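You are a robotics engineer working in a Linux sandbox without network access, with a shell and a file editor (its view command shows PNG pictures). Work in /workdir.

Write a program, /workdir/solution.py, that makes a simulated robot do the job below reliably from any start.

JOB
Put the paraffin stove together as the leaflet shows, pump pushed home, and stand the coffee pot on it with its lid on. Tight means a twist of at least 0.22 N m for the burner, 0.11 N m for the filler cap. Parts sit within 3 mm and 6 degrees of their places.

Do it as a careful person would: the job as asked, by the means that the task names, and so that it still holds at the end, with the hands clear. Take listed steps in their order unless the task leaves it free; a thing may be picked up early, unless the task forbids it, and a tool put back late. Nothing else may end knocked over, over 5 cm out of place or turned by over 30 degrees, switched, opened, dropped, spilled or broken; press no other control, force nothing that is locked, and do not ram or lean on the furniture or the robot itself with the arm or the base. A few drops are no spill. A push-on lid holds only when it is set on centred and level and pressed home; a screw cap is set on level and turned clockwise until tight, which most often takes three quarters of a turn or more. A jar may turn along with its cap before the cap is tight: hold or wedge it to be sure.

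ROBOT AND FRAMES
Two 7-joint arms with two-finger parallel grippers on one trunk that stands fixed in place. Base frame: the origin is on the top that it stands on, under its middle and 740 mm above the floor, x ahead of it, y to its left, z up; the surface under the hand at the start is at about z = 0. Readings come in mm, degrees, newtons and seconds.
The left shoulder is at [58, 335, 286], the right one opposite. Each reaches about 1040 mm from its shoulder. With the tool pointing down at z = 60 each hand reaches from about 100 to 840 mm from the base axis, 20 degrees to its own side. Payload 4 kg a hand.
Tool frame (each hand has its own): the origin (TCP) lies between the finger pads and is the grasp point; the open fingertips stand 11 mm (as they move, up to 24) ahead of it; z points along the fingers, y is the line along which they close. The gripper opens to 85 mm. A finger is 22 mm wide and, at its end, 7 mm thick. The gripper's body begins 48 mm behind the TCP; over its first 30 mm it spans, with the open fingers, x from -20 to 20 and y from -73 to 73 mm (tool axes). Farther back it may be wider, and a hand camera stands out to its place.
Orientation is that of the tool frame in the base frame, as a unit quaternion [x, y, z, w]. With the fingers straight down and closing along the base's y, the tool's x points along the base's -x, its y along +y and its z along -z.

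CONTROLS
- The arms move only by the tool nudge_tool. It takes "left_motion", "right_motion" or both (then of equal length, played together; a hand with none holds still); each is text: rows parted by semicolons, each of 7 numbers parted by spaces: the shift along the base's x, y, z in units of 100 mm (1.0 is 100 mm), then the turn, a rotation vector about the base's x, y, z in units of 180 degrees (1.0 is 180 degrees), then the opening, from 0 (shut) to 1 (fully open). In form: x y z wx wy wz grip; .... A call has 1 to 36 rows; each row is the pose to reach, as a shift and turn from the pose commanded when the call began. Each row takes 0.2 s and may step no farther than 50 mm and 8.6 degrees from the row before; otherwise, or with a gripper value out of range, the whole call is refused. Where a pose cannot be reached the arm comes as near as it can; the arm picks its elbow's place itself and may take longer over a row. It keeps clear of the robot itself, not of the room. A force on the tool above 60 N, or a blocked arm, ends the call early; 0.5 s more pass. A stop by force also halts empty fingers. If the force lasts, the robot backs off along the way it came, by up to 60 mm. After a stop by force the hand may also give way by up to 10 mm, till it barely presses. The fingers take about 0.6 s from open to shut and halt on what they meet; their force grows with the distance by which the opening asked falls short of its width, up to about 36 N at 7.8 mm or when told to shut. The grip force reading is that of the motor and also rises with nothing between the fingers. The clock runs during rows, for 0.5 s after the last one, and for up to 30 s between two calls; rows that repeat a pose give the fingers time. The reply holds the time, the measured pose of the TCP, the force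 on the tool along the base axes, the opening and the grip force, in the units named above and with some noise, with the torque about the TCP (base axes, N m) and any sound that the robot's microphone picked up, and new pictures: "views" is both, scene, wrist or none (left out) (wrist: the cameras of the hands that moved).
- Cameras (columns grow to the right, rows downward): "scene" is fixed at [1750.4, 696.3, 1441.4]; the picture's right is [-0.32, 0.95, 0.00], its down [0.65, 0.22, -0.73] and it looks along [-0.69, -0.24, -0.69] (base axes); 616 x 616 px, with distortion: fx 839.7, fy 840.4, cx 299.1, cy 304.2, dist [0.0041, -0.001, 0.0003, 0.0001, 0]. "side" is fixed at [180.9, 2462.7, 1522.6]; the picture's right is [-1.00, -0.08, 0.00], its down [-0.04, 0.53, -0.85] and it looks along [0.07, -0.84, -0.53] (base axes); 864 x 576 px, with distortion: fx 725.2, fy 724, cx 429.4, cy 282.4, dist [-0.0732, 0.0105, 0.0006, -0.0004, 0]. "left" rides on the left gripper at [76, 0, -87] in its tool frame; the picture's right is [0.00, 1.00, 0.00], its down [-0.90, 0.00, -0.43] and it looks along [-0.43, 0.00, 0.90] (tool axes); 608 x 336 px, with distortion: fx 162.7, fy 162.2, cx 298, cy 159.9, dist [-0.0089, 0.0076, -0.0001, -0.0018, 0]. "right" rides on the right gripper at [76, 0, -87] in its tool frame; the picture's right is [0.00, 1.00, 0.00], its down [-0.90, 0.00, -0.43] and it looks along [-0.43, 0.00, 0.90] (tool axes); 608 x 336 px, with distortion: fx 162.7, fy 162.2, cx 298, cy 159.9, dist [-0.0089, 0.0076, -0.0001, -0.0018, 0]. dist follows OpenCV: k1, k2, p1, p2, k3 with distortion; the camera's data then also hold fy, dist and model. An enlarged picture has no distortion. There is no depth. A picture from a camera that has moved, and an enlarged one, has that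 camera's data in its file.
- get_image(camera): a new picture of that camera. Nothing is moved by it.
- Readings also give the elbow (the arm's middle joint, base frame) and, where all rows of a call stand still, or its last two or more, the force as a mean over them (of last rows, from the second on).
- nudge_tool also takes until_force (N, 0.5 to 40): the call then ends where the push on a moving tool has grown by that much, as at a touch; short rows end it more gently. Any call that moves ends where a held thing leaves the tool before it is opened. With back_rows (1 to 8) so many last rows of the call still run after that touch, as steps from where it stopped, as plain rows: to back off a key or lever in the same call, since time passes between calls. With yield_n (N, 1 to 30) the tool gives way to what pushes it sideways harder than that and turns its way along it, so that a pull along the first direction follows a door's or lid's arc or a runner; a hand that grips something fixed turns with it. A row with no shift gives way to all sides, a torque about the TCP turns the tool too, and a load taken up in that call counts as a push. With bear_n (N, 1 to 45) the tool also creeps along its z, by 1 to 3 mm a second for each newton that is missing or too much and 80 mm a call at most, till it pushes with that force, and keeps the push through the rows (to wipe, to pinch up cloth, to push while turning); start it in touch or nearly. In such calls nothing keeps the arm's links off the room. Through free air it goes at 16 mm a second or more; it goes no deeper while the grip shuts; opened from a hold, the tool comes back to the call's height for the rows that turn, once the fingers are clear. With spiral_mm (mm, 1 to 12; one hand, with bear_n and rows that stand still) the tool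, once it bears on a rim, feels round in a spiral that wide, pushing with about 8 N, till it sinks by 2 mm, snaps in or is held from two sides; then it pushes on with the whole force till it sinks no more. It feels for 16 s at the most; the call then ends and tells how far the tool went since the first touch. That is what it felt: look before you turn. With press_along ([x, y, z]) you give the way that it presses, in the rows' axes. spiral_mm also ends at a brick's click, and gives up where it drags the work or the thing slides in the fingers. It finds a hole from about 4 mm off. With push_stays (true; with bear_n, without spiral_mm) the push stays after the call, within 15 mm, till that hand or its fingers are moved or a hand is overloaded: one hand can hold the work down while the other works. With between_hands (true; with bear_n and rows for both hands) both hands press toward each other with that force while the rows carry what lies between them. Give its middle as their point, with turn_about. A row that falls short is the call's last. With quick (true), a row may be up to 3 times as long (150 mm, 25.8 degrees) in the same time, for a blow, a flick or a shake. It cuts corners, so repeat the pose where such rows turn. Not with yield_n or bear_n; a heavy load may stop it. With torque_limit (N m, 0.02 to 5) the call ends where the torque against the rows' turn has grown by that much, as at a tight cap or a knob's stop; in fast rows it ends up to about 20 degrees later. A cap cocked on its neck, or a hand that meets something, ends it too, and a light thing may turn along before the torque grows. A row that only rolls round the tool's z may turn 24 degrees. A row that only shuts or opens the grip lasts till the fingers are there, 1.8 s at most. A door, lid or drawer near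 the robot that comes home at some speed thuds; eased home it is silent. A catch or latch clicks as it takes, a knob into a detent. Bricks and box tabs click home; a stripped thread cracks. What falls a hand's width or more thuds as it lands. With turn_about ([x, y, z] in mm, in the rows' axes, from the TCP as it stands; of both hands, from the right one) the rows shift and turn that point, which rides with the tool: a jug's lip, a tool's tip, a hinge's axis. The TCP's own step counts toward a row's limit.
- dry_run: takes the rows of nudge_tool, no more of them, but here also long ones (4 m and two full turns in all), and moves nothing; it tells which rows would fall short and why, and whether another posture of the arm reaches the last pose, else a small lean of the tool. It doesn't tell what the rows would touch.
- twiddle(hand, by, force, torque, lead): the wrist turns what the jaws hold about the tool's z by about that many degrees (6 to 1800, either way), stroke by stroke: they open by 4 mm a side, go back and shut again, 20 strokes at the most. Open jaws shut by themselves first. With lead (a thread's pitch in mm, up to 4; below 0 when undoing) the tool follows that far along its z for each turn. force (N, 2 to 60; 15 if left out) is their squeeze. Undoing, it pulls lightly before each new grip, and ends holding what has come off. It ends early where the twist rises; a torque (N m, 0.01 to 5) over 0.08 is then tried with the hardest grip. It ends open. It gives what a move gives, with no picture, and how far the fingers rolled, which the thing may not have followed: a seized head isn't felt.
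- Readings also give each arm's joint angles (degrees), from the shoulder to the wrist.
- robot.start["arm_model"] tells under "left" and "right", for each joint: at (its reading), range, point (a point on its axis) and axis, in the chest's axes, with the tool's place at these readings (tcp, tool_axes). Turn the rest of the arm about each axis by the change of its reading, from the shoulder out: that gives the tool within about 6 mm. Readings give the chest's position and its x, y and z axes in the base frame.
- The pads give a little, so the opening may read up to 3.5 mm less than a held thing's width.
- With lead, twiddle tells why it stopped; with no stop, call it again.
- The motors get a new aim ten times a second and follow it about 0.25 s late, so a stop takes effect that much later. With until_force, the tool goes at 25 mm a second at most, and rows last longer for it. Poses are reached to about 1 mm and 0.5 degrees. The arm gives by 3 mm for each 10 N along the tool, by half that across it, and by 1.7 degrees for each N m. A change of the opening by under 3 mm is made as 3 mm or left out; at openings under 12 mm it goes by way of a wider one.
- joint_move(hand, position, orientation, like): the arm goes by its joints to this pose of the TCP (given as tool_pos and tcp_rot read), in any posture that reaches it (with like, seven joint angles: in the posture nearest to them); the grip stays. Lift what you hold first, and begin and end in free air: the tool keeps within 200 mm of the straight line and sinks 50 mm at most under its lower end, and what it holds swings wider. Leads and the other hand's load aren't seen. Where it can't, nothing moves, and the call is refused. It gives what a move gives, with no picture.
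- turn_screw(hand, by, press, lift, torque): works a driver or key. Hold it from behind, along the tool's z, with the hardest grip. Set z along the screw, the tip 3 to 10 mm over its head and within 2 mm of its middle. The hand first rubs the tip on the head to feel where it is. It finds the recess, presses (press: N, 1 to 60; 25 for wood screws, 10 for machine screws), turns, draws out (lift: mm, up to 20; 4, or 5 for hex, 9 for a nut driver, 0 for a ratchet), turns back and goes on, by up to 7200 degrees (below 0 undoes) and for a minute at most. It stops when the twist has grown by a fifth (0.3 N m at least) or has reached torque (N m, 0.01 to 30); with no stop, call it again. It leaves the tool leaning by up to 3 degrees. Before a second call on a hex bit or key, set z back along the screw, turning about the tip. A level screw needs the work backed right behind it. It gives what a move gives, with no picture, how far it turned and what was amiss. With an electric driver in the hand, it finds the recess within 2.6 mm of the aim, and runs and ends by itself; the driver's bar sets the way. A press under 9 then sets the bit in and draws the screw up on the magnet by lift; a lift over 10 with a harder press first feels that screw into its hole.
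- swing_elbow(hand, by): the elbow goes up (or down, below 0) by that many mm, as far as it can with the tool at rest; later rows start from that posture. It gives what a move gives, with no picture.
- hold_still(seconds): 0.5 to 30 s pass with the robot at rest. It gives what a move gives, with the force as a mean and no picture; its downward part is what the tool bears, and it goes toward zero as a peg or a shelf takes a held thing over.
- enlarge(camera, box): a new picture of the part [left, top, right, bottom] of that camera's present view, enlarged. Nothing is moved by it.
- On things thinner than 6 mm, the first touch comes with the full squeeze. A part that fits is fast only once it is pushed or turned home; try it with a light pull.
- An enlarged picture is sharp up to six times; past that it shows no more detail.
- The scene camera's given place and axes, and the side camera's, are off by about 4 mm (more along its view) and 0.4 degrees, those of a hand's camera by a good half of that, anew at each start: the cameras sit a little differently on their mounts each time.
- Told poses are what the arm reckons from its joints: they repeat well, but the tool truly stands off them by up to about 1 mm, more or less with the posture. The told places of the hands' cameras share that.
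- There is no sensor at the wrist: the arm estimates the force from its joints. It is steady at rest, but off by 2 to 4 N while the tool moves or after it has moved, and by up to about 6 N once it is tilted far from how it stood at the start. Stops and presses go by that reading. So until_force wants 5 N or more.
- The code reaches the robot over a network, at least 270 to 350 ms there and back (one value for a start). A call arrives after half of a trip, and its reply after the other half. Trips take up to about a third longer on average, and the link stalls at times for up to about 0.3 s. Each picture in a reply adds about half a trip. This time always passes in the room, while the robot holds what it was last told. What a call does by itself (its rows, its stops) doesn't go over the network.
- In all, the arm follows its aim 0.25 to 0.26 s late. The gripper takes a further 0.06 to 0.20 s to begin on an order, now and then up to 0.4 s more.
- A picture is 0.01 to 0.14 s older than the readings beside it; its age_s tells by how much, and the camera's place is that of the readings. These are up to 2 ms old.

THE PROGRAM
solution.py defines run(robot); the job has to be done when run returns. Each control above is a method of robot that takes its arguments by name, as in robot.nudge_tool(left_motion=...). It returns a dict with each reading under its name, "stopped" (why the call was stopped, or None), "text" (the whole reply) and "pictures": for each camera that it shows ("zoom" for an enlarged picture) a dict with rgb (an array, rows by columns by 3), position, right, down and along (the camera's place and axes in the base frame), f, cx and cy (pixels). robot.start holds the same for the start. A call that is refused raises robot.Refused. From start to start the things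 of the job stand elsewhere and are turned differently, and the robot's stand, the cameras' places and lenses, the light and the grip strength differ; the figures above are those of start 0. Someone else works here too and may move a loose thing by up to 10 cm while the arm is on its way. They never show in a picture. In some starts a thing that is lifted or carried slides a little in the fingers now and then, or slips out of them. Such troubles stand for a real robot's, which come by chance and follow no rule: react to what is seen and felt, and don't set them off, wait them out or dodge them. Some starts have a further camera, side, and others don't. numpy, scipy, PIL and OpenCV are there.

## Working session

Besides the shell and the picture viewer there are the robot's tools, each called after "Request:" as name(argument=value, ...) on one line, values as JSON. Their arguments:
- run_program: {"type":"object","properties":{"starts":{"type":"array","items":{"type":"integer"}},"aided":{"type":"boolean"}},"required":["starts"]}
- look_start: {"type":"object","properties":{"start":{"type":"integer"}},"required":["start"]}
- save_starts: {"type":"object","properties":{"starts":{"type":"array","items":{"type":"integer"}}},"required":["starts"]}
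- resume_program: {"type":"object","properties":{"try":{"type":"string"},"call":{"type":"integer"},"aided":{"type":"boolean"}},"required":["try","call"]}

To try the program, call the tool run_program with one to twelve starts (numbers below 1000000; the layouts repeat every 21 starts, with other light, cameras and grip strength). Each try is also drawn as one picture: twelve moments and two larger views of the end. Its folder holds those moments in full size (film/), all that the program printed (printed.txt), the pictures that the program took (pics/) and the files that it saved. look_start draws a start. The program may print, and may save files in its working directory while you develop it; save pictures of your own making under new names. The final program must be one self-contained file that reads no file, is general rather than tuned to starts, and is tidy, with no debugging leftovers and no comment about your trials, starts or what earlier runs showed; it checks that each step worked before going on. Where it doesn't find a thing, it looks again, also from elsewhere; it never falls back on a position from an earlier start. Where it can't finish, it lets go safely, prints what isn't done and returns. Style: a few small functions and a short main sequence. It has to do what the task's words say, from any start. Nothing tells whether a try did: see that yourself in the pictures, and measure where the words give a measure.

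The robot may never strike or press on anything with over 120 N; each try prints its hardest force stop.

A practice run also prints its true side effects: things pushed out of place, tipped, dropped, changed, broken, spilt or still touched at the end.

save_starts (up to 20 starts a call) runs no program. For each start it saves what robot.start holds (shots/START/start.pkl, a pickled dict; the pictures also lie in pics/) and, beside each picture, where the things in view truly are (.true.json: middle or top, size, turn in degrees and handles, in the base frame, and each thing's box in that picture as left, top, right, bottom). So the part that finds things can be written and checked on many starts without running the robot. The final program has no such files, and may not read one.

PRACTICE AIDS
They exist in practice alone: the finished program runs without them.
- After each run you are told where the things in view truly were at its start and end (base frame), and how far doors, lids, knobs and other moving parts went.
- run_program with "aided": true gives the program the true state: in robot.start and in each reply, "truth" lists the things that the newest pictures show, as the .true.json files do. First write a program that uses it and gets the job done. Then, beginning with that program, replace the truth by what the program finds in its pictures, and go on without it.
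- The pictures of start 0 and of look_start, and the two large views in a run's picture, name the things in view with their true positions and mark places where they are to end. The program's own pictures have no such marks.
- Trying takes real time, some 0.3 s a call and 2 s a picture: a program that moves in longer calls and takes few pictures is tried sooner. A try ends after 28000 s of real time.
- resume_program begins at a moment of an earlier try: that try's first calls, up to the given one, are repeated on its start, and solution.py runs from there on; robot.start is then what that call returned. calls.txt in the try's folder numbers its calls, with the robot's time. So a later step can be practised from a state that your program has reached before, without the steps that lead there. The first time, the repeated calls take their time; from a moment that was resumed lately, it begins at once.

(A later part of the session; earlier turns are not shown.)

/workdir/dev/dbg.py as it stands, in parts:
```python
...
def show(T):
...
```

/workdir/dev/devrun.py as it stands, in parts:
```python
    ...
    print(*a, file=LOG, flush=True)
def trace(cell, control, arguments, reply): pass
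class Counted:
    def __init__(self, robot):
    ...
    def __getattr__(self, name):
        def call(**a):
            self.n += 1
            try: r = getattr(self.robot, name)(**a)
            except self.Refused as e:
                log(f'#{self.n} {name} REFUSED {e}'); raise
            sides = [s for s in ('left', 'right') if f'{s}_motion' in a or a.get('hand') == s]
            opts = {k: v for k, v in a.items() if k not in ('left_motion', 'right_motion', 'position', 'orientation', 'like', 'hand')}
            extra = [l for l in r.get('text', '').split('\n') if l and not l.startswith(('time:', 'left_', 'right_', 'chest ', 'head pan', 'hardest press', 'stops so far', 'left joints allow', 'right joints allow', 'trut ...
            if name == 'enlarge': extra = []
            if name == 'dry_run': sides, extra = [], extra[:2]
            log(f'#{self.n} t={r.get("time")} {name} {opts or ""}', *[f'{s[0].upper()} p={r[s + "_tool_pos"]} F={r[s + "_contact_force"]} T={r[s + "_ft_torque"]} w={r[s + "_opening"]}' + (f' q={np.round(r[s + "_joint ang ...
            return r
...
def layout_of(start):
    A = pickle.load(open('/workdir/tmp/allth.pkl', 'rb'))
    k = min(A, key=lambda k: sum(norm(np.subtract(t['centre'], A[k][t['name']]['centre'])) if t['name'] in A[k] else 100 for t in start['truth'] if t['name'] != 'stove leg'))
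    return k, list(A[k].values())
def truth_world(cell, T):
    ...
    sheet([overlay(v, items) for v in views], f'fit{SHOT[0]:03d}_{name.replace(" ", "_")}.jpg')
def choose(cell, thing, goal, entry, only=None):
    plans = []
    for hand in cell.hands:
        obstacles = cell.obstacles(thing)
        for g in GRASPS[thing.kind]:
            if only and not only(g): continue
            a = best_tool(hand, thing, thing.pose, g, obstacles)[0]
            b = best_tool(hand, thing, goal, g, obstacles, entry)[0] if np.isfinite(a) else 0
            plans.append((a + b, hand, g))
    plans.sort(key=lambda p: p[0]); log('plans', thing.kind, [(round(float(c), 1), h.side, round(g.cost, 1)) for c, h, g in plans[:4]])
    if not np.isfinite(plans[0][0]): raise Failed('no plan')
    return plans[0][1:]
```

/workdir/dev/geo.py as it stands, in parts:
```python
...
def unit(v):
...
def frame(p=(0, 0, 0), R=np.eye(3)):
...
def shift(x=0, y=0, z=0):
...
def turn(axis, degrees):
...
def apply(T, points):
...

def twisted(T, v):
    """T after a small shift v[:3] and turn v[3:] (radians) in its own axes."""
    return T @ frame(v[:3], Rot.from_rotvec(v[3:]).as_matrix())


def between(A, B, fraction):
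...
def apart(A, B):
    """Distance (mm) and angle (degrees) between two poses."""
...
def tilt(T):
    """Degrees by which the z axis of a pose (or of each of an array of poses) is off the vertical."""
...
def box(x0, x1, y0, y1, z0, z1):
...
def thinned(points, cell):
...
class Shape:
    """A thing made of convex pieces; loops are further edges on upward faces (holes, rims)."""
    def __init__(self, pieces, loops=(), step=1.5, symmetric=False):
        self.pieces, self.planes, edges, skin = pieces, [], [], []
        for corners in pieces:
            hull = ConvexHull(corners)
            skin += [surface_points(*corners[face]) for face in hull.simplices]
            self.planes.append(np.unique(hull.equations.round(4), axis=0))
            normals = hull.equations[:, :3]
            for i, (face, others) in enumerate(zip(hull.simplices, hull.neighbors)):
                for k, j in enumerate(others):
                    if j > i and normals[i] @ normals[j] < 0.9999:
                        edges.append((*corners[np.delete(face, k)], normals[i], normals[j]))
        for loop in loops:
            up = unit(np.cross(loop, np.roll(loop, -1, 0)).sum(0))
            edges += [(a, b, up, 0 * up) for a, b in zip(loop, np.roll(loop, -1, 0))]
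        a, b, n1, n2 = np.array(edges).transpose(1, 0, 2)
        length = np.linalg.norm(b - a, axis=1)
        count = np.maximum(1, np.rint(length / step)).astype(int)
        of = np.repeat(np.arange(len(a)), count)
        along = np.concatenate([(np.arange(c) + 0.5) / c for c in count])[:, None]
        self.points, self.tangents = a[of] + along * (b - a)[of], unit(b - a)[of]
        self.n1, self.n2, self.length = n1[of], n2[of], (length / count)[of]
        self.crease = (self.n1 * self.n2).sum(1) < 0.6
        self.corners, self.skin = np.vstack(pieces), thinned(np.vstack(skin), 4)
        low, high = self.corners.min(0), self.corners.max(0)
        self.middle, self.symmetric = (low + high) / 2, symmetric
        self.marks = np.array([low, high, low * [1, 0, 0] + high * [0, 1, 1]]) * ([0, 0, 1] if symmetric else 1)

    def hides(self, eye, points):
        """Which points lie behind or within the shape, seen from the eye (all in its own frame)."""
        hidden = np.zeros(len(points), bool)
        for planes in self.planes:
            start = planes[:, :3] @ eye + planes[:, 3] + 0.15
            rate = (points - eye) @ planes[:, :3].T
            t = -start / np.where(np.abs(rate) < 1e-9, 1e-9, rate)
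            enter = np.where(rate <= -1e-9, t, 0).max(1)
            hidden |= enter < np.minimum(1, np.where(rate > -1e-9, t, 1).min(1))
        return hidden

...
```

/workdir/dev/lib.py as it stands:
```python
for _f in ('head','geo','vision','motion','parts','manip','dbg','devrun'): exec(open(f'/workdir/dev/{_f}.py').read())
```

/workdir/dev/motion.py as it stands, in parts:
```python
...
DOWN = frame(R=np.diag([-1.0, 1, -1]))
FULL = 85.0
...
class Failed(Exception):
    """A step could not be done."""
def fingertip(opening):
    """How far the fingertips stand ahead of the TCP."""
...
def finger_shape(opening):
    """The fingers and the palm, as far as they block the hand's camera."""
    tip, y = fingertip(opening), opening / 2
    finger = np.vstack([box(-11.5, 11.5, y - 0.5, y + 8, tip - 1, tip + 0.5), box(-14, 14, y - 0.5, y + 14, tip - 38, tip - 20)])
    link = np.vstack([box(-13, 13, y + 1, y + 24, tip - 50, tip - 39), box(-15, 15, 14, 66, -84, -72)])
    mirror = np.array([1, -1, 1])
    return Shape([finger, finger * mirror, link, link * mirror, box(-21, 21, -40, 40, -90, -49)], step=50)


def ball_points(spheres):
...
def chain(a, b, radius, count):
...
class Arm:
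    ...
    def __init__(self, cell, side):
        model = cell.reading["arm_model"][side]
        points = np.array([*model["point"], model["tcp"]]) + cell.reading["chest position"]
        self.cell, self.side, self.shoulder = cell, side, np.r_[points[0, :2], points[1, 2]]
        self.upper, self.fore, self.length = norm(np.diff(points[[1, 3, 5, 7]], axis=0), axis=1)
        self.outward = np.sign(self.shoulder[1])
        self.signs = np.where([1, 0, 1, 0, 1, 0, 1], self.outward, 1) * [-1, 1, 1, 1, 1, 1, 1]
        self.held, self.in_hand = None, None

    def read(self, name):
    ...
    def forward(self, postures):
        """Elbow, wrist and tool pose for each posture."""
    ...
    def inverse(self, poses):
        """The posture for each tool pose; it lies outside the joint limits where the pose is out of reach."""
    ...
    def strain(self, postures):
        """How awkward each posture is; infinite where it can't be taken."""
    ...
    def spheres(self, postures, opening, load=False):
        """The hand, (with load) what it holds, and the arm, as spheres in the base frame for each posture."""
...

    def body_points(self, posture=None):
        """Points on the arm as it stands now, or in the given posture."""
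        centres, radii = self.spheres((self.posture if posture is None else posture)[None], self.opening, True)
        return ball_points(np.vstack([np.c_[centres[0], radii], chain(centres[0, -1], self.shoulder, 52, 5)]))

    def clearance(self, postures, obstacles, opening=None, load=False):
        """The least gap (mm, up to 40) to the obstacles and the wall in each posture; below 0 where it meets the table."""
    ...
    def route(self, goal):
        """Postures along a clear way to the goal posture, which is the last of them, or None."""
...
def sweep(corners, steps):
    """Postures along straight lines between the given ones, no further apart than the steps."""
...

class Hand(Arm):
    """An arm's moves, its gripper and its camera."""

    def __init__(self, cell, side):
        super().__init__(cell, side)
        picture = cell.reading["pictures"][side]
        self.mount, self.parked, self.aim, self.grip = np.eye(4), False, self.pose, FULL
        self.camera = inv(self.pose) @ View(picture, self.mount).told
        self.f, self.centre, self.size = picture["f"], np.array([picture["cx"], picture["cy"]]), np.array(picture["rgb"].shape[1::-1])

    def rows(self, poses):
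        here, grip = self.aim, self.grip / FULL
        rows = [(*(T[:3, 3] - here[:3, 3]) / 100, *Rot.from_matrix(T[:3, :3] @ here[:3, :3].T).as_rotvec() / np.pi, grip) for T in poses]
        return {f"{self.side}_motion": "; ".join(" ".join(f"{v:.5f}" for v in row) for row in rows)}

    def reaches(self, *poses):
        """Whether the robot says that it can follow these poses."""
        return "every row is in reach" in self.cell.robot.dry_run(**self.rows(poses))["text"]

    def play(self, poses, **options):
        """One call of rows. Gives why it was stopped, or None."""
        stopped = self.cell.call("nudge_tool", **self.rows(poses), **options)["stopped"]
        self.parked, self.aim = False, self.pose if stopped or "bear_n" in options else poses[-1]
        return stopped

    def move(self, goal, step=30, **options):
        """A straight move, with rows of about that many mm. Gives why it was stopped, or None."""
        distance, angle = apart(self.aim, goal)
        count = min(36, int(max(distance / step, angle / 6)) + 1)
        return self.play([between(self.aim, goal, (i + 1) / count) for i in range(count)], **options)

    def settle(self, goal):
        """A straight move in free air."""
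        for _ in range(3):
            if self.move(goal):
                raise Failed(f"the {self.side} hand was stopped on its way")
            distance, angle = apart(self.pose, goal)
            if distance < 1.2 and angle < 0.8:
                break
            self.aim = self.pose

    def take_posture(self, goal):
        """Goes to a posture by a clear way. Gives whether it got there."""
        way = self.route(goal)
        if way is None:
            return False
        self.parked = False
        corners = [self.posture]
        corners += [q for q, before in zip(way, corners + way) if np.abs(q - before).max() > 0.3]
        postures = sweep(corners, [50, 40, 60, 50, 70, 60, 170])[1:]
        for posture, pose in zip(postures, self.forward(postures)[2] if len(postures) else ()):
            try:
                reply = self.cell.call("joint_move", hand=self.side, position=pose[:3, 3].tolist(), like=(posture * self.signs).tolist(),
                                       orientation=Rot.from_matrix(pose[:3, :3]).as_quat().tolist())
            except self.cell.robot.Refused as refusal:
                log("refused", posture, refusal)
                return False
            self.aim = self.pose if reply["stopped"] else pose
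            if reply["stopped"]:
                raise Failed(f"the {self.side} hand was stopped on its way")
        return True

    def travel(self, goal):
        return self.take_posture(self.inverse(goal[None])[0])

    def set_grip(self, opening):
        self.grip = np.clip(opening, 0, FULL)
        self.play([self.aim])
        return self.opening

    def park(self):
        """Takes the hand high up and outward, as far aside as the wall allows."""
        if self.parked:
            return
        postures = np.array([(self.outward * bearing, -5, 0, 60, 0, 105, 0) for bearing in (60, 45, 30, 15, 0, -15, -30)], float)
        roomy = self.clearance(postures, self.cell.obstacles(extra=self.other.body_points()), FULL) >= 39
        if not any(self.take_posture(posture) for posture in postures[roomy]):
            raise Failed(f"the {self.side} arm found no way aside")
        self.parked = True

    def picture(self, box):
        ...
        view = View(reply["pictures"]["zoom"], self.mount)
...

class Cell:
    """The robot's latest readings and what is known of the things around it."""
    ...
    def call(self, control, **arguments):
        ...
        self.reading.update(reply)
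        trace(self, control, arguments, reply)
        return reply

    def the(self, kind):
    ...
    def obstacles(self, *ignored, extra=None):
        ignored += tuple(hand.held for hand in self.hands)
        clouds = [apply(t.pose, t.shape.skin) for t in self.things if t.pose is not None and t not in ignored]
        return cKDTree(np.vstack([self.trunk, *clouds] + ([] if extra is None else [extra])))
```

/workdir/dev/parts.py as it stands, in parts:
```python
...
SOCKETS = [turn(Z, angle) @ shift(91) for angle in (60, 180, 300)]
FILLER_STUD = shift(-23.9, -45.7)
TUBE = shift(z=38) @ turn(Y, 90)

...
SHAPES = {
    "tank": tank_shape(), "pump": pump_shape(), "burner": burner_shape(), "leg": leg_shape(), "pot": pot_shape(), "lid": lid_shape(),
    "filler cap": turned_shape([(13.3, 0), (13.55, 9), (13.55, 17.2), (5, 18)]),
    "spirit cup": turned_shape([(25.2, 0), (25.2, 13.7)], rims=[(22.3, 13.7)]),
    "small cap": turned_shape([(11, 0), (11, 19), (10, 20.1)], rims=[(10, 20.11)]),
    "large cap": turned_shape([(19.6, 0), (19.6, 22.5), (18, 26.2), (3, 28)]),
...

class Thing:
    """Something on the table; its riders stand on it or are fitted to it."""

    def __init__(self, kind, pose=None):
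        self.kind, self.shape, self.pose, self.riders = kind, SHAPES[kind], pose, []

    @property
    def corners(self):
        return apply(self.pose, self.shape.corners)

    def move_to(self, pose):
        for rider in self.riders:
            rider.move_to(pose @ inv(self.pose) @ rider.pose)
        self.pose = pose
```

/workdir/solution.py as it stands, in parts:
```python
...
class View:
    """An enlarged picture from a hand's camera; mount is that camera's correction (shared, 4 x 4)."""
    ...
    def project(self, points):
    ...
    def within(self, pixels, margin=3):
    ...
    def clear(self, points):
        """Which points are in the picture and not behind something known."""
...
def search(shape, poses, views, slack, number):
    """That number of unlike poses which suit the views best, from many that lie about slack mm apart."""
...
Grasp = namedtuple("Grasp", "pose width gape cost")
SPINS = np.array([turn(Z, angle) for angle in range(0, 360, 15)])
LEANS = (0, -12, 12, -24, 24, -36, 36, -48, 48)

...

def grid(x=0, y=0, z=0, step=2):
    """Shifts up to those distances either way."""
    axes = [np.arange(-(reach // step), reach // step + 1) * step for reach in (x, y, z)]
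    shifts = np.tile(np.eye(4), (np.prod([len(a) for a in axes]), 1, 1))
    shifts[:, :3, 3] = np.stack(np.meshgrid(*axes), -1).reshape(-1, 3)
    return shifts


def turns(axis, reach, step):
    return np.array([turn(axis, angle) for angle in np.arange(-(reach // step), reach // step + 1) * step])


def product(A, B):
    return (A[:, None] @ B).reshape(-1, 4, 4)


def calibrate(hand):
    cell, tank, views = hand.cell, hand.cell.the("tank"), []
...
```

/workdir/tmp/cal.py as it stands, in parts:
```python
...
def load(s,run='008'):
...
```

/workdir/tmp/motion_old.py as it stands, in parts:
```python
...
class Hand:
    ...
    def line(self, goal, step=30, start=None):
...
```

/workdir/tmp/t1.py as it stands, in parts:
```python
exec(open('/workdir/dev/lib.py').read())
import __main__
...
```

View /workdir/tmp/m.png

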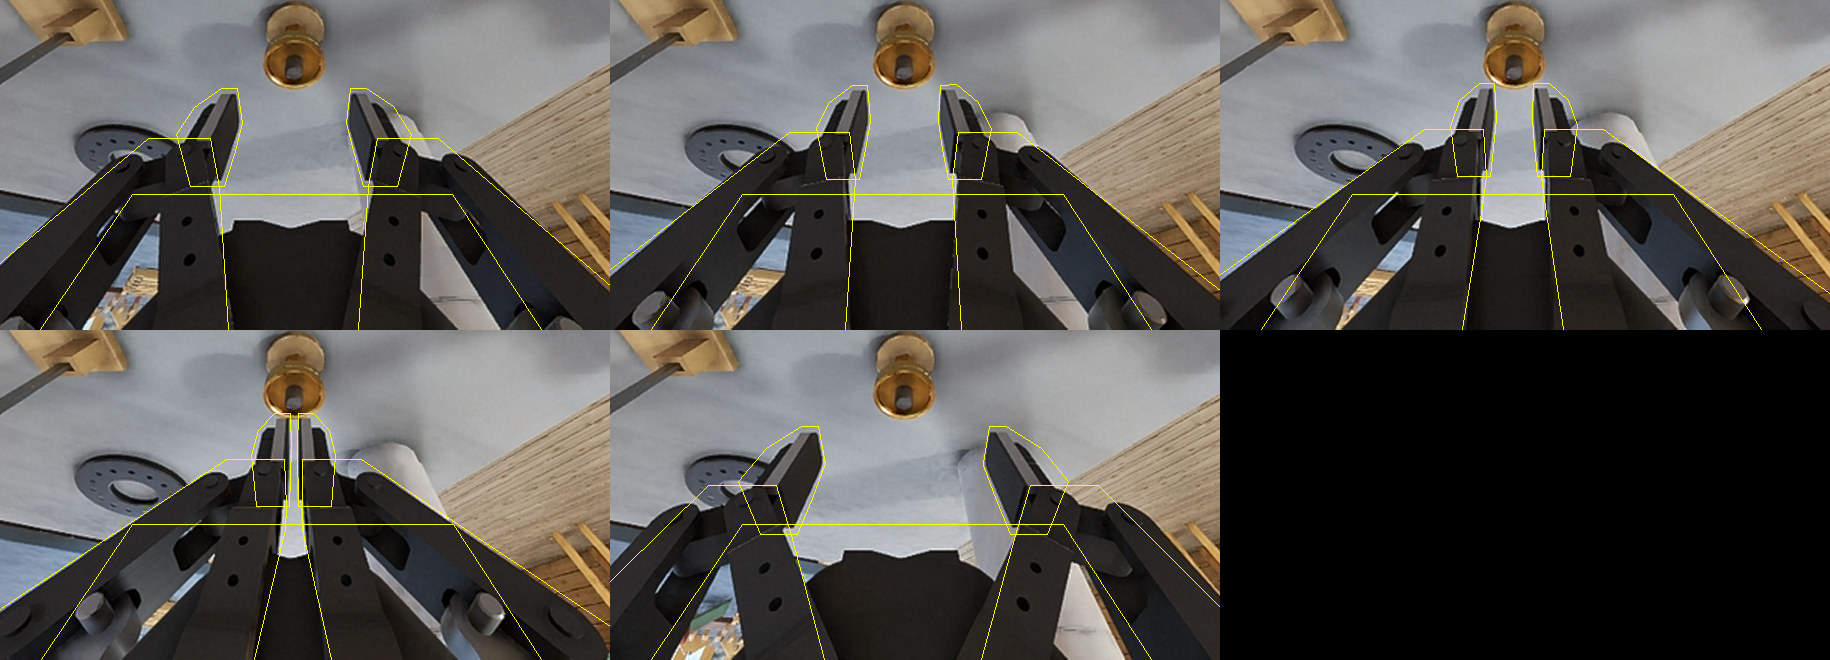

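```bash
cd /workdir; cp -r dev tmp/dev_v1; python3 - <<'E'
import re
p='/workdir/dev/geo.py'; s=open(p).read()
s=s.replace('''def twisted(T, v):''','''def grid(x=0, y=0, z=0, step=2):
    """Shifts in those steps, up to those distances either way."""
    axes = [np.arange(-(reach // step), reach // step + 1) * step for reach in (x, y, z)]
    return np.array([frame(p) for p in np.stack(np.meshgrid(*axes), -1).reshape(-1, 3)])


def turns(axis, reach, step):
    """Turns in those steps, up to that angle either way."""
    return np.array([turn(axis, angle) for angle in np.arange(-(reach // step), reach // step + 1) * step])


def product(A, B):
    """Each pose of A followed by each of B."""
    return (A[:, None] @ B).reshape(-1, 4, 4)


def twisted(T, v):''')
s=s.replace("self.pieces, self.planes, edges, skin = pieces, [], [], []","self.pieces, self.loops, self.planes, edges, skin = list(pieces), list(loops), [], [], []")
s=s.replace('''    def hides(self, eye, points):''','''    def joined(self, other, *poses):
        """This shape together with another one in each of the poses."""
        return Shape(self.pieces + [apply(pose, piece) for pose in poses for piece in other.pieces],
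                     self.loops + [apply(pose, loop) for pose in poses for loop in other.loops])

    def hides(self, eye, points):''')
open(p,'w').write(s)

p='/workdir/dev/parts.py'; s=open(p).read()
s=s[:s.index('class Thing:')]+'''class Thing:
    """Something on the table or on the stove. It is lost while its pose is only a guess."""

    def __init__(self, kind, pose):
        self.kind, self.shape, self.lost = kind, SHAPES[kind], False
        self.rest_at(pose)

    def rest_at(self, pose):
        self.pose, self.level = pose, pose[2, 3]

    @property
    def corners(self):
        return apply(self.pose, self.shape.corners)

    @property
    def middle(self):
        return apply(self.pose, self.shape.middle)

    def variants(self, pose):
        """The poses in which the thing is the same as in this one."""
        return pose @ SPINS if self.shape.symmetric else pose[None]
'''
s=s.replace("TUBE = shift","SPINS = np.array([turn(Z, angle) for angle in range(0, 360, 15)])\nTUBE = shift")
open(p,'w').write(s)

p='/workdir/dev/motion.py'; s=open(p).read()
s=s.replace("box(-21, 21, -40, 40, -90, -49)","box(-21, 21, -40, 40, -90, -54)")
s=s.replace('''    def body_points(self, posture=None):
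        """Points on the arm as it stands now, or in the given posture."""
        centres, radii = self.spheres((self.posture if posture is None else posture)[None], self.opening, True)
        return ball_points(np.vstack([np.c_[centres[0], radii], chain(centres[0, -1], self.shoulder, 52, 5)]))
''','''    def body_points(self, *tools):
        """Points on the arm as it stands now, or with its tool in each of the given poses."""
        centres, radii = self.spheres(self.inverse(np.array(tools)) if tools else self.posture[None], self.opening, True)
        return ball_points(np.vstack([part for c in centres for part in (np.c_[c, radii], chain(c[-1], self.shoulder, 52, 5))]))
''')
a=s.index("class Hand(Arm):"); b=s.index("class Cell:")
s=s[:a]+'''class Hand(Arm):
    """An arm's moves, its gripper and its camera. Its duty (parked, watching, holding) lasts until it moves."""

    def __init__(self, cell, side):
        super().__init__(cell, side)
        picture = cell.reading["pictures"][side]
        self.mount, self.duty, self.aim, self.grip = np.eye(4), None, self.pose, FULL
        self.camera = inv(self.pose) @ View(picture, self.mount).told
        self.f, self.centre, self.size = picture["f"], np.array([picture["cx"], picture["cy"]]), np.array(picture["rgb"].shape[1::-1])

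    def command(self, control, **arguments):
        """Any call that moves this hand. Gives why it was stopped, or None."""
        before = self.pose
        stopped = self.cell.call(control, **arguments)["stopped"]
        self.duty, self.aim = None, self.pose
        if self.held:
            self.held.pose = self.pose @ self.in_hand
            if self.opening < max(0.5 * self.width, self.width - 8):
                thing, self.held = self.held, None
                thing.pose, thing.lost = between(before, self.pose, 0.5) @ self.in_hand, True
                thing.pose[2, 3] = 0
                raise Failed(f"the {thing.kind} slipped out of the fingers")
        return stopped

    def play(self, poses, **options):
        """One call of rows. Gives why it was stopped, or None."""
        here = self.aim
        rows = [(*(T[:3, 3] - here[:3, 3]) / 100, *Rot.from_matrix(T[:3, :3] @ here[:3, :3].T).as_rotvec() / np.pi, self.grip / FULL) for T in poses]
        options[f"{self.side}_motion"] = "; ".join(" ".join(f"{v:.5f}" for v in row) for row in rows)
        stopped = self.command("nudge_tool", **options)
        if not stopped and "bear_n" not in options:
            self.aim = poses[-1]
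        return stopped

    def move(self, goal, step=30, **options):
        """A straight move, with rows of about that many mm. Gives why it was stopped, or None."""
        distance, angle = apart(self.aim, goal)
        count = min(36, int(max(distance / step, angle / 6)) + 1)
        return self.play([between(self.aim, goal, (i + 1) / count) for i in range(count)], **options)

    def settle(self, goal, step=30):
        """A straight move in free air."""
        for _ in range(3):
            if self.move(goal, step):
                raise Failed(f"the {self.side} hand was stopped on its way")
            distance, angle = apart(self.pose, goal)
            if distance < 1.2 and angle < 0.8:
                break
            self.aim = self.pose

    def take_posture(self, goal):
        """Goes to a posture by a clear way. Gives whether it got there."""
        way = self.route(goal)
        if way is None:
            return False
        corners = [self.posture]
        corners += [q for q, before in zip(way, corners + way) if np.abs(q - before).max() > 0.3]
        postures = sweep(corners, [50, 40, 60, 50, 70, 60, 170])[1:]
        for posture, pose in zip(postures, self.forward(postures)[2] if len(postures) else ()):
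            try:
                stopped = self.command("joint_move", hand=self.side, position=pose[:3, 3].tolist(), like=(posture * self.signs).tolist(),
                                       orientation=Rot.from_matrix(pose[:3, :3]).as_quat().tolist())
            except self.cell.robot.Refused:
                return False
            if stopped:
                raise Failed(f"the {self.side} hand was stopped on its way")
            self.aim = pose
        return True

    def travel(self, goal):
        if not self.take_posture(self.inverse(goal[None])[0]):
            raise Failed(f"the {self.side} arm found no clear way")

    def set_grip(self, opening):
        if opening != self.grip:
            self.grip = opening
            self.play([self.aim])

    def park(self, insist=True):
        """Takes the hand high up and outward, as far aside as the wall allows; the other one first, if need be."""
        if self.duty == "parked":
            return
        postures = np.array([(self.outward * bearing, -5, 0, 60, 0, 105, 0) for bearing in (60, 45, 30, 15, 0, -15, -30)], float)
        roomy = self.clearance(postures, self.cell.obstacles(), FULL) >= 39
        if any(self.take_posture(posture) for posture in postures[roomy][:2]):
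            self.duty = "parked"
        elif insist:
            self.other.park(False)
            self.park(False)
        else:
            raise Failed(f"the {self.side} arm found no way aside")

    def picture(self, box):
        reply = self.cell.call("enlarge", camera=self.side, box=[int(v) for v in box])
        view = View(reply["pictures"]["zoom"], self.mount)
        for hand in self.cell.hands:
            fingers = finger_shape(round(hand.opening))
            view.blockers.append((fingers, hand.pose))
            view.fingers += [apply(hand.pose, piece) for piece in fingers.pieces if hand is self]
        return view

    def zoom(self, points, margin=8):
        """An enlarged picture that holds the points, with a margin in mm."""
        local = apply(inv(self.pose @ self.camera @ self.mount), points)
        depth = np.maximum(local[:, 2:], 30)
        pixels = self.centre + self.f * local[:, :2] / depth
        low, high = (pixels - self.f * margin / depth).min(0), (pixels + self.f * margin / depth).max(0)
        half = self.size / 2 * np.clip(((high - low) / self.size).max(), 1 / 6, 1)
        middle = np.clip((low + high) / 2, half, self.size - half)
        return self.picture([*(middle - half), *(middle + half)])

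    def go_see(self, point, distance, slant, seen=(), ignored=(), across=0 * X, busy=None):
        """Points the camera at a point from about slant degrees off the vertical, unlike the views already seen and
        square to the direction across. It keeps out of the other arm's way, or of the points that are busy."""
        aim = apply(self.camera, distance * unit(np.array([0, -0.28, 1])))
        poses = np.array([frame(point) @ turn(Z, yaw) @ turn(Y, lean) @ DOWN @ frame(-aim)
                          for lean in range(-65, 56, 10) for yaw in range(0, 360, 15)])
        postures, cameras = self.inverse(poses), poses @ self.camera
        rays = unit(cameras[:, :3, 3] - point)
        cost = self.strain(postures) + np.abs(np.degrees(np.arccos(rays[:, 2])) - slant) / 12 + tilt(poses) / 60
        cost += np.abs(postures - self.posture).max(1) / 200 + 8 * (rays @ across) ** 2
        for view in seen:
            cost += np.maximum(0, 2 * cameras[:, :3, 0] @ view.told[:3, 0]) + 3 * np.exp((rays @ unit(view.told[:3, 3] - point) - 1) / 0.1)
        arm = self.other.body_points()
        sight = point + rays[:, None] * np.arange(35, distance, 10)[:, None]
        cost += 6 * (self.cell.obstacles(*ignored, extra=arm).query(sight, distance_upper_bound=20)[0].min(1) < 14)
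        cost[self.clearance(postures, self.cell.obstacles(extra=arm if busy is None else busy), load=True) < 25] = np.inf
        return any(self.take_posture(postures[i]) for i in np.argsort(cost)[:8] if np.isfinite(cost[i]))


'''+s[b:]
s=s.replace("self.held, self.in_hand = None, None","self.held, self.in_hand, self.width = None, None, 0")
s=s.replace("for t in self.things if t.pose is not None and t not in ignored]","for t in self.things if t not in ignored and not t.lost]")
s=s.replace("        trace(self, control, arguments, reply)\n","")
open(p,'w').write(s)
E
cat > dev/look.py <<'E'
# ---------------------------------------------------------------- keeping track of things

SEEN = 0.4
STANDING, HELD, FREE = (3, 3, 0.5, 0, 0, 3), (4, 1, 3, 1, 5, 1), (3, 3, 3, 4, 4, 4)


def among_things(cell, thing, views):
    """The views, with the other things as what may hide this one."""
    views = [copy(view) for view in views]
    for view in views:
        others = [t for t in cell.things if t is not thing and not t.lost and view.within(view.project(t.corners), -30).any()]
        view.blockers = view.blockers + [(t.shape, t.pose) for t in others]
    return views


def locate(cell, thing, views, guess, moves, spread, about, slack=2):
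    """Fits the thing to the views, from the guess and from the best of its moves, which lie about slack mm apart.
    The moves and the spread are in the axes of the pose "about". Gives whether the thing was seen."""
    views = among_things(cell, thing, views)
    starts = [guess] + search(thing.shape, about @ moves @ inv(about) @ guess, views, slack, 3)
    fits = [refine(thing.shape, pose, views, spread, slack + 1, about=about) for pose in starts]
    pose, score = max(fits, key=lambda fit: fit[1] + 0.02 * (fit is fits[0]))
    log(f"   located {thing.kind} {score:.2f} {show(pose)} moved {show(inv(thing.pose) @ pose)}", np.round([f[1] for f in fits], 2))  # dev
    keep(thing.kind, views, [(thing.shape, pose)])  # dev
    if score > SEEN:
        thing.pose = pose
    return score > SEEN


def recheck(cell, thing, views):
    """Finds a thing close to where it stood."""
    upright = tilt(thing.pose) < 1
    moves = grid(8, 8) if upright and thing.shape.symmetric else product(grid(8, 8), turns(Z, 12, 2))
    guess = shift(z=thing.level - thing.pose[2, 3]) @ thing.pose
    thing.lost = not locate(cell, thing, views, guess, moves, STANDING if upright else (2, 2, 1, 2, 2, 3), frame(thing.middle))
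    if thing.lost:
        raise Failed(f"the {thing.kind} is not where it was")


def look_in_hand(hand, views):
    thing = hand.held
    moves = product(grid(x=14, z=14), turns(Y, 24, 1.5 if thing.kind in ("leg", "pump") else 4))
    if not locate(hand.cell, thing, views, thing.pose, moves, HELD, hand.pose):
        raise Failed(f"the {thing.kind} can't be made out in the fingers")
    hand.in_hand = inv(hand.pose) @ thing.pose


def calibrate(hand):
    """Finds how the camera truly sits on the hand, from views of the tank all round."""
    cell, tank, views = hand.cell, hand.cell.the("tank"), []
    hand.other.park()
    for slant in (35, 35, 35, 10):
        if hand.go_see(tank.middle, 290, slant, views, [tank]):
            views.append(hand.zoom(tank.corners))
    for reach in (6, 2):
        tank.pose, score = refine(tank.shape, tank.pose, among_things(cell, tank, views), (3, 3, 0, 0, 0, 2), reach, hand.mount)
    log("   mount", show(hand.mount), "tank", show(tank.pose), round(score, 2), len(views))  # dev
    keep("cal", views, [(tank.shape, tank.pose)])  # dev


def watch(hand, thing, base, point, busy=None):
    """Finds the base anew and gives views of the thing by it, from this hand and, from the side, from the other.
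    Each camera's views are brought into line with the base."""
    cell, other = hand.cell, hand.other
    if other.duty not in ("holding", "watching") and other.go_see(point, 260, 55, (), [thing, base], hand.pose[:3, 0], busy):
        other.duty = "watching"
    pairs = [[h.zoom(np.vstack([thing.corners, point])), h.zoom(base.corners)] for h in cell.hands if h is hand or h.duty == "watching"]
    recheck(cell, base, sum(pairs, []))
    for pair in pairs if len(pairs) > 1 else ():
        pair[0].mount = pair[1].mount = pair[0].mount.copy()
        refine(base.shape, base.pose, among_things(cell, base, pair), np.zeros(6), 2, pair[0].mount)
    return [pair[0] for pair in pairs]
E
cat > dev/plan.py <<'E'
# ---------------------------------------------------------------- choosing grasps

Grasp = namedtuple("Grasp", "pose width cost")
LEANS = (0, -12, 12, -24, 24, -36, 36, -48, 48)
HOVER, GAPE = 70, 20


def pinches(width, places, leans=LEANS, depth=9, floor=-np.inf):
    """Grasps from above each place and closing along its y, leaned about that line. The fingers reach depth
    past the place, less where they would come below the floor."""
    grasps = []
    for place in places:
        for lean in leans:
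            c, s = np.cos(np.radians(lean)), abs(np.sin(np.radians(lean)))
            rise = max(0, floor - (place[2, 3] - depth * c - 11 * s))
            grasps.append(Grasp(shift(z=rise) @ place @ turn(Y, lean) @ DOWN @ shift(z=depth - fingertip(width)), width, (lean / 25) ** 2))
    return grasps


def both_ways(*places):
    return [place @ turn(Z, angle) for place in places for angle in (0, 180)]


def socket_holds(*sockets):
    """Grasps that hold the tank by a leg's socket, leaned away from it."""
    places = [socket @ shift(6, 0, 48) for socket in sockets]
    return [g._replace(pose=g.pose @ turn(Z, angle), cost=g.cost / 4) for g in pinches(10.6, places, range(0, 61, 12)) for angle in (0, 180)]


GRASPS = {
    "pump": pinches(19.6, both_ways(shift(z=87) @ turn(Y, -90)), depth=7),
    "filler cap": pinches(27, [shift(z=12)], floor=3),
    "spirit cup": pinches(50.5, [shift(z=10)], floor=2),
    "burner": pinches(47, [shift(z=43)], LEANS + (-60, 60, -72, 72)),
    "small cap": pinches(22, [shift(z=20)], floor=9),
    "large cap": pinches(39.3, [shift(z=21)], floor=10),
    "leg": pinches(4, both_ways(shift(-3, 0, 150))),
    "ring": pinches(46, both_ways(shift(57) @ turn(Z, 90) @ shift(z=10)), floor=1.5),
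    "pot": pinches(2, both_ways(*(turn(Z, a) @ shift(43, 0, 82) @ turn(Y, -20) @ turn(Z, 90) for a in (60, 90, 120, 150, 210, 240, 270, 300)))),
    "lid": pinches(22, [shift(z=35)], floor=25),
}


def reaching(tools):
    """The poses that a hand passes as it comes to a grasp along its fingers."""
    return [tools @ shift(z=-back) for back in (HOVER, 35, 12, 0)]


def lifting(tools):
    return reaching(tools) + [shift(z=25) @ tools, shift(z=60) @ tools]


def way_costs(hand, way, obstacles, opening):
    """How bad each of several ways is; way[k][i] is the k-th pose of the i-th of them."""
    stages = np.array([hand.inverse(poses) for poses in way])
    cost = np.max([hand.strain(postures) for postures in stages], 0) + (tilt(way[0]) / 45) ** 2
    cost[(np.ptp(stages, axis=0) > [50, 50, 50, 50, 50, 50, 150]).any(1) | (way[0][:, 2, 2] > -0.15)] = np.inf
    gap = np.where(np.isfinite(cost), 40.0, 0)
    for postures in stages[::-1]:
        if (ok := gap > 0.5).any():
            gap[ok] = np.minimum(gap[ok], hand.clearance(postures[ok], obstacles, opening))
    return np.where(gap > 0.5, cost + 6 / (1 + np.abs(gap)), np.inf)


def grasp_costs(hand, thing, pose, grasps, way, obstacles):
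    """For each grasp on the thing in that pose: how bad it is along the way, and the best pose for the tool."""
    tools = product(thing.variants(pose), np.array([grasp.pose for grasp in grasps]))
    opening = max(grasp.width for grasp in grasps) + GAPE
    cost = way_costs(hand, way(tools), obstacles, opening).reshape(-1, len(grasps)) + [grasp.cost for grasp in grasps]
    return cost.min(0), tools[cost.argmin(0) * len(grasps) + np.arange(len(grasps))]


def seat_costs(hand, thing, step, grasps):
    """For each grasp: how bad it is for the step, the tool's pose at the seat, and the other hand's grasp on the tank."""
    cell, base = hand.cell, hand.cell.the(step.base)
    goal, holds = base.pose @ step.seat, [(0, None)]

    def way(tools):
        poses = reaching(tools) + [frame(step.entry * part * goal[:3, 2]) @ tools for part in (0.5, 1)] + [hover(step, goal) @ tools]
        return poses + [tools @ turn(Z, angle) for angle in (40, 80, 120) if step.torque]

    if step.holds:
        cost, tools = grasp_costs(hand.other, base, base.pose, step.holds, reaching, cell.obstacles(thing))
        if step.torque:
            above = cKDTree(ball_points(chain(apply(goal, 150 * Z), apply(goal, 400 * Z), 75, 6)))
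            cost += (40 - hand.other.clearance(hand.other.inverse(tools), above, GAPE)) / 10
        holds = [(cost[i], step.holds[i]) for i in np.argsort(cost)[:6] if np.isfinite(cost[i])]
    best = [(np.inf, None, None)] * len(grasps)
    for hold_cost, hold in holds:
        holder = hold and hand.other.body_points(base.pose @ hold.pose, base.pose @ hold.pose @ shift(z=-HOVER))
        cost, tools = grasp_costs(hand, thing, goal, grasps, way, cell.obstacles(thing, extra=holder))
        if step.torque:
            cost[tilt(tools) > 5 + 30 * (hand.held is thing)] = np.inf
        best = [min(old, (c + hold_cost, tool, hold), key=lambda option: option[0]) for old, c, tool in zip(best, cost, tools)]
    return best


def hover(step, goal, height=32):
    """The shift from a seat to where the part waits before it."""
    return frame((step.entry + 7) * goal[:3, 2] + height * Z)


def free_spots(cell, thing):
    """Poses in which the thing could stand on the table, clear of the others and among them."""
    hull = ConvexHull([t.middle[:2] for t in cell.things] + [hand.shoulder[:2] for hand in cell.hands])
    places = shift(380) @ grid(260, 420, step=20)
    places = places[(places[:, :2, 3] @ hull.equations[:, :2].T + hull.equations[:, 2]).max(1) < 0]
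    poses = product(places, SPINS[:1] if thing.shape.symmetric else SPINS[::4])
    skin = thinned(thing.shape.skin, 15)
    room = cell.obstacles(thing).query(skin @ poses[:, :3, :3].transpose(0, 2, 1) + poses[:, None, :3, 3], distance_upper_bound=70)[0].min(1)
    order = np.argsort(norm(poses[:, :2, 3] - [380, 0], axis=1) / 12 - np.minimum(room, 60))
    poses = poses[order][room[order] > 15]
    return poses[np.sort(np.unique(np.c_[poses[:, :2, 3] // 100, poses[:, :2, 0].round(2)], axis=0, return_index=True)[1])][:14]


def choose(cell, thing, step):
    """The hand and the grasp to take the thing with, the tool's pose for it, and the spot (or None) where it has
    to be set down in between, so as to be taken anew."""
    grasps, obstacles = GRASPS[thing.kind], cell.obstacles(thing)
    first = {hand: grasp_costs(hand, thing, thing.pose, grasps, lifting, obstacles) for hand in cell.hands}
    last = {hand: np.array([option[0] for option in seat_costs(hand, thing, step, grasps)]) for hand in cell.hands}
    plans = [(first[hand][0] + last[hand], hand, None) for hand in cell.hands]
    if thing.kind not in ("pump", "leg") and min(plan[0].min() for plan in plans) > 8:
        for spot in free_spots(cell, thing):
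            there = {hand: grasp_costs(hand, thing, spot, grasps, lifting, obstacles)[0] for hand in cell.hands}
            onward = min((there[hand] + last[hand]).min() for hand in cell.hands)
            plans += [(first[hand][0] + there[hand] + onward + 3, hand, spot) for hand in cell.hands]
    cost, hand, spot = min(plans, key=lambda plan: plan[0].min())
    log("plan", thing.kind, hand.side, round(cost.min(), 1), "grasp", cost.argmin(), "first", round(first[hand][0][cost.argmin()], 1), None if spot is None else spot[:2, 3])  # dev
    if not np.isfinite(cost.min()):
        raise Failed(f"neither hand can take the {thing.kind} to its place")
    return hand, grasps[cost.argmin()], first[hand][1][cost.argmin()], spot
E
cat > dev/manip.py <<'E'
# ---------------------------------------------------------------- taking and placing

def close_on(hand, thing, tool, grasp):
    """From the hover, goes on to the grasp and shuts the fingers."""
    hand.grip = grasp.width + GAPE
    hand.settle(tool @ shift(z=-30))
    blocked = hand.move(tool, 5, until_force=12)
    if not blocked:
        hand.set_grip(0)
    if blocked or abs(hand.opening - grasp.width) > max(1.2, min(3, grasp.width / 3)):
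        let_go(hand, grasp.width)
        thing.lost = True
        raise Failed(f"the fingers missed the {thing.kind}")


def pick(hand, thing, grasp, tool):
    hold = inv(thing.pose) @ tool
    hand.other.park()
    hand.set_grip(FULL)
    hand.travel(tool @ shift(z=-HOVER))
    recheck(hand.cell, thing, [hand.zoom(thing.corners, 12)])
    close_on(hand, thing, thing.pose @ hold, grasp)
    hand.held, hand.in_hand, hand.width = thing, inv(hand.pose) @ thing.pose, hand.opening
    hand.settle(shift(z=60) @ hand.aim, 10)


def let_go(hand, width=None):
    hand.held = None
    hand.set_grip(min(FULL, (width or hand.opening) + GAPE))
    hand.settle(hand.aim @ shift(z=-HOVER), 15)


def grasp_now(hand):
    return [Grasp(inv(hand.in_hand), hand.width, 0)]


def set_down(hand, spot):
    """Stands the held thing on the table."""
    thing = hand.held
    (cost,), (tool,) = grasp_costs(hand, thing, spot, grasp_now(hand), lifting, hand.cell.obstacles())
    spot = tool @ hand.in_hand
    hand.travel(shift(z=60) @ tool)
    hand.settle(shift(z=25) @ tool)
    look_in_hand(hand, [hand.zoom(thing.corners, 15)])
    hand.settle(shift(z=8) @ spot @ inv(hand.in_hand))
    hand.move(shift(z=-3) @ spot @ inv(hand.in_hand), 2, until_force=6)
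    let_go(hand)
    thing.rest_at(spot)


def bring(hand, step):
    """Carries the held part to just before its seat. Gives the seat as the part will meet it, and the hold on the tank."""
    cell, thing, base = hand.cell, hand.held, hand.cell.the(step.base)
    (cost, tool, hold), = seat_costs(hand, thing, step, grasp_now(hand))
    if not np.isfinite(cost):
        raise Failed(f"the {thing.kind} can't be brought to its place as it is held")
    goal = tool @ hand.in_hand
    seat = inv(base.pose) @ goal
    hand.other.park()
    hand.travel(hover(step, goal) @ tool)
    busy = hand.body_points(hand.pose, tool, tool @ shift(z=-HOVER))
    look_in_hand(hand, watch(hand, thing, base, apply(goal, step.entry * Z), busy))
    return seat, hold


def line_up(hand, step, seat):
    """Moves the part before its seat, and looks, until it is in line with it. Gives the tool's pose at the seat."""
    thing, base = hand.held, hand.cell.the(step.base)
    for _ in range(4):
        goal = base.pose @ seat
        tool = goal @ inv(hand.in_hand)
        hand.settle(hover(step, goal, 0) @ tool)
        look_in_hand(hand, watch(hand, thing, base, apply(goal, step.entry * Z)))
        distance, angle = apart(tool, base.pose @ seat @ inv(hand.in_hand))
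        if distance < 2.5 and angle < 1.5:
            break
    goal = base.pose @ seat
    hand.settle(frame((step.entry + 3) * goal[:3, 2]) @ goal @ inv(hand.in_hand))
    return goal @ inv(hand.in_hand)


def steady(hand, base, hold):
    """Takes hold of the tank."""
    tool = base.pose @ hold.pose
    hand.set_grip(hold.width + GAPE)
    hand.travel(tool @ shift(z=-HOVER))
    close_on(hand, base, tool, hold)
    hand.duty = "holding"


def shortfall(hand, tool, way):
    return (hand.pose[:3, 3] - tool[:3, 3]) @ way


def lower(hand, step, tool, way):
    """Sets the part on its seat, feeling for the way in where it meets an edge."""
    hand.move(frame(-step.past * way) @ tool, 2, until_force=9)
    log("   lowered", round(shortfall(hand, tool, way), 2))  # dev
    if shortfall(hand, tool, way) > step.slack and hand.held.shape.symmetric:
        hand.play([hand.aim] * 3, bear_n=10, spiral_mm=3, press_along=(-way).tolist())
        log("   spiralled", round(shortfall(hand, tool, way), 2))  # dev
    if shortfall(hand, tool, way) > step.slack:
        raise Failed(f"the {step.kind} didn't go in")


def push_home(hand, step, tool, way):
    """Pushes the pump in, step by step, until the hands have come as close together as it takes."""
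    holder = hand.other.pose
    hand.move(frame(12 * way) @ tool, 3, until_force=25)
    for _ in range(20):
        short = shortfall(hand, tool, way) - shortfall(hand.other, holder, way)
        force = hand.read("contact_force") @ way
        log("   push", round(short, 1), round(force, 1))  # dev
        if force > 48 or (short < 1 and force > 12):
            break
        hand.move(frame(-3 * way) @ hand.aim, 2)
    hand.move(frame(max(0, force) / 1.4 * way) @ hand.aim, 3)


def screw(hand, step, tool, way):
    """Starts the thread with the part as it is held, then takes it squarely and turns it until it is tight."""
    thing, width = hand.held, hand.width
    axis, start = frame((tool @ hand.in_hand)[:3, 3]), hand.aim
    hand.play([shift(z=-0.2 * i) @ axis @ turn(Z, -8 * i) @ inv(axis) @ start for i in range(1, 12)], torque_limit=0.6)
    square = thing.variants(tool @ hand.in_hand) @ GRASPS[thing.kind][0].pose
    square = min(square, key=lambda pose: apart(pose, tool)[1])
    height, hand.held, tight = max(0, shortfall(hand, tool, way)), None, 0
    hand.set_grip(width + 12)
    for _ in range(30):
        hand.settle(shift(z=height) @ square)
        stopped = hand.command("twiddle", hand=hand.side, by=120, lead=1.5, torque=step.torque, force=20)
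        log("   twiddled", round(height, 2), hand.posture[6].round(), stopped)  # dev
        hand.grip = width + 12
        height, tight = max(0, height - 0.5), tight + 1 if stopped else 0
        if tight == 2:
            break
    else:
        raise Failed(f"the {thing.kind} doesn't come tight")
    hand.aim = hand.pose


def press_lid(hand, step, tool, way):
    lower(hand, step, tool, way)
    for _ in range(3):
        hand.move(frame(-4 * way) @ hand.aim, 1)
        log("   pressed", round(shortfall(hand, tool, way), 2), hand.read("contact_force"))  # dev
    hand.move(tool)


def screw_on(hand, step, tool, way):
    lower(hand, step, tool, way)
    screw(hand, step, tool, way)


def inspect(hand, thing, step):
    """Checks that the part sits in its place."""
    cell, base = hand.cell, hand.cell.the(step.base)
    views = watch(hand, thing, base, apply(base.pose @ step.seat, step.entry * Z))
    goal = base.pose @ step.seat
    moves = grid(6, 6, 14) if step.kind != "pump" else grid(14, 14, 4)
    thing.lost = not locate(cell, thing, views, goal, moves, FREE, frame(apply(goal, thing.shape.middle)))
    off = inv(goal) @ thing.pose
    distance = norm(apply(off, thing.shape.middle) - thing.shape.middle)
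    angle = tilt(off) if thing.shape.symmetric else apart(off, np.eye(4))[1]
    log(f"== {thing.kind} off {distance:.1f} mm {angle:.1f} deg", show(off))  # dev
    thing.rest_at(thing.pose)
    if LAX: return  # dev
    if thing.lost or distance > 2.5 or angle > 5:
        raise Failed(f"the {thing.kind} doesn't sit in its place")


def install(hand, step):
    """Fits the part that the hand holds."""
    cell, thing, base = hand.cell, hand.held, hand.cell.the(step.base)
    seat, hold = bring(hand, step)
    tool = line_up(hand, step, seat)
    if hold:
        steady(hand.other, base, hold)
        tool = line_up(hand, step, seat)
    step.finish(hand, step, tool, (base.pose @ seat)[:3, 2])
    let_go(hand, hand.width)
    thing.pose = base.pose @ seat
    if hold:
        let_go(hand.other)
    inspect(hand, thing, step)
    if step.base == "tank" and step.kind != "ring":
        base.shape = base.shape.joined(thing.shape, inv(base.pose) @ thing.pose if LAX else step.seat)
        cell.things.remove(thing)
    elif step.kind == "ring":
        thing.rest_at(frame(thing.pose[:3, 3], base.pose[:3, :3]))
E
cat > dev/main.py <<'E'
# ---------------------------------------------------------------- the job

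# A part goes to its seat on its base along the seat's z, of which the last "entry" mm lie in or on the base.
# It may stop "slack" mm short when it is first set on.
Step = namedtuple("Step", "kind base seat entry slack finish holds torque past", defaults=(2, lower, (), 0, 2))
STEPS = [
    Step("pump", "tank", TUBE @ shift(z=27), 67, finish=push_home, holds=socket_holds(SOCKETS[1])),
    Step("filler cap", "tank", FILLER_STUD @ shift(z=78), 10, 7.5, screw_on, socket_holds(*SOCKETS), 0.2),
    Step("spirit cup", "tank", shift(z=90), 14),
    Step("burner", "tank", shift(z=93), 11, 8, screw_on, socket_holds(*SOCKETS), 0.35),
    Step("small cap", "tank", shift(z=137), 14, 6, past=8),
    Step("large cap", "tank", shift(z=137), 22, 6, past=8),
    *(Step("leg", "tank", socket @ shift(z=20), 38, 4, past=6) for socket in SOCKETS),
    Step("ring", "tank", shift(z=176), 9, 4, past=6),
    Step("pot", "ring", shift(z=8), 3, 5, past=6),
    Step("lid", "pot", shift(z=81), 11, 12, press_lid, past=6),
]


def fetch(cell, thing, step):
    """Gets the part into a hand that can fit it. Gives that hand."""
    for _ in range(3):
        hand, grasp, tool, spot = choose(cell, thing, step)
        pick(hand, thing, grasp, tool)
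        if spot is None:
            return hand
        set_down(hand, spot)
    raise Failed(f"the {thing.kind} can't be got hold of in the right way")


def assemble(cell, step):
    thing = cell.the(step.kind)
    install(fetch(cell, thing, step), step)
E
cat > dev/mk.sh <<'E'
cd /workdir/dev; for f in head geo vision motion parts look plan manip main; do cat $f.py; echo; echo; done > ../solution.py; cat dbg.py devrun.py $1 >> ../solution.py
E
echo "for _f in ('head','geo','vision','motion','parts','look','plan','manip','main','dbg','devrun'): exec(compile(open(f'/workdir/dev/{_f}.py').read(),_f+'.py','exec'))" > dev/lib.py
python3 - <<'E'
p='/workdir/dev/devrun.py'; s=open(p).read()
s=s[:s.index('def choose(')].replace("def trace(cell, control, arguments, reply): pass\n","LAX = False\n")
open(p,'w').write(s)
E
cat > dev/mock.py <<'E'
# kinematic mock: python3 dev/mock.py [layouts]
import sys
exec(open('/workdir/dev/lib.py').read())
import io
A=pickle.load(open('/workdir/tmp/allth.pkl','rb'))
class Mock:
    class Refused(Exception): pass
    def __init__(s,k):
        s.start=pickle.load(open(f'/workdir/shots/{k}/start.pkl','rb')); s.n=0; s.stop=False
    def put(s,h,q,w=None):
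        T=h.forward(q[None])[2][0]
        r={f'{h.side}_tool_pos':T[:3,3],f'{h.side}_tcp_rot':Rot.from_matrix(T[:3,:3]).as_quat(),f'{h.side}_joint angles':q*h.signs,'stopped':None}
        if w is not None: r[f'{h.side}_opening']=w
        return r
    def hand(s,side): return [h for h in s.cell.hands if h.side==side][0]
    def joint_move(s,hand,position,like,orientation):
        h=s.hand(hand); s.n+=1; return s.put(h,np.array(like)*h.signs)
    def nudge_tool(s,**a):
        side='left' if 'left_motion' in a else 'right'; h=s.hand(side); v=np.array(a[side+'_motion'].split(';')[-1].split(),float)
        T=frame(h.aim[:3,3]+100*v[:3],Rot.from_rotvec(v[3:6]*np.pi).as_matrix()@h.aim[:3,:3]); q=h.inverse(T[None])[0]
        if not np.isfinite(h.strain(q[None])[0]): print('      row out of range',side,q.round())
        return s.put(h,q,v[6]*85 if v[6]>0 else s.width.get(side,0))
    def twiddle(s,hand,**a): return dict(stopped='tight')
def _close(hand,thing,tool,grasp,_c=close_on):
    hand.cell.robot.width[hand.side]=grasp.width; _c(hand,thing,tool,grasp)
close_on=_close
def locate(cell,thing,views,guess,*a,**k): thing.pose=guess; return True
def refine(shape,pose,*a,**k): return pose,1
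def among_things(c,t,v): return v
def keep(*a): pass
class FV:
    def __init__(s,h): s.told=h.pose@h.camera; s.mount=np.eye(4)
Hand.zoom=lambda h,*a: FV(h)
_gs=Hand.go_see
def gs(h,point,distance,slant,seen=(),ignored=(),across=0*X,busy=None):
    ok=_gs(h,point,distance,slant,seen,ignored,across,busy); r=unit((h.pose@h.camera)[:3,3]-point)
    if across.any(): NOTE.append(f'[{np.degrees(np.arccos(r[2])):.0f},{abs(r@across):.1f}]' if ok else '[NO VIEW]')
    return ok
Hand.go_see=gs
NOTE=[]
def log(*a):
    if a[0]=='plan': NOTE.append(f'{a[2][0].upper()}{a[3]}'+('' if a[-1] is None else '>'))
for k in ([int(a) for a in sys.argv[1:]] or range(21)):
    t0=time.time(); robot=Mock(k); robot.width={}; cell=robot.cell=Cell(robot)
    T=list(A[k].values())
    truth_world(cell,T); NOTE.clear()
    try:
        for h in cell.hands: calibrate(h)
        for step in STEPS:
            NOTE.append('| '+step.kind[:4])
            try: assemble(cell,step)
            except Failed as e:
                NOTE.append(f'FAILED({e})')
                for h in cell.hands: h.held=None
                t=cell.the(step.kind); b=cell.the(step.base); t.rest_at(b.pose@step.seat)
                if step.base=='tank' and step.kind!='ring': b.shape=b.shape.joined(t.shape,step.seat); cell.things.remove(t)
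                for h in cell.hands: cell.reading.update(robot.put(h,np.array([0,-5,0,60,0,105,0.]),85)); h.duty=None; h.aim=h.pose; h.grip=85
    except Failed as e: NOTE.append(f'ABORT({e})')
    print(k,f'{time.time()-t0:.0f}s',robot.n,' '.join(NOTE),flush=True)
E
timeout 550 python3 dev/mock.py 7
```

```text
7 19s 131 | pump L2.8 [55,0.1] [NO VIEW] | fill R4.1 [65,0.2] FAILED(the left arm found no clear way) | spir L0.5 [55,0.0] | burn L6.0 FAILED(the left arm found no clear way) | smal L1.0 [55,0.0] | larg R0.6 [65,0.3] | leg L0.4 [55,0.2] | leg L0.4 [55,0.2] | leg L0.8 [55,0.4] | ring L0.5 [45,0.4] | pot R0.7 [75,0.0] | lid R0.5 [65,0.2]
```

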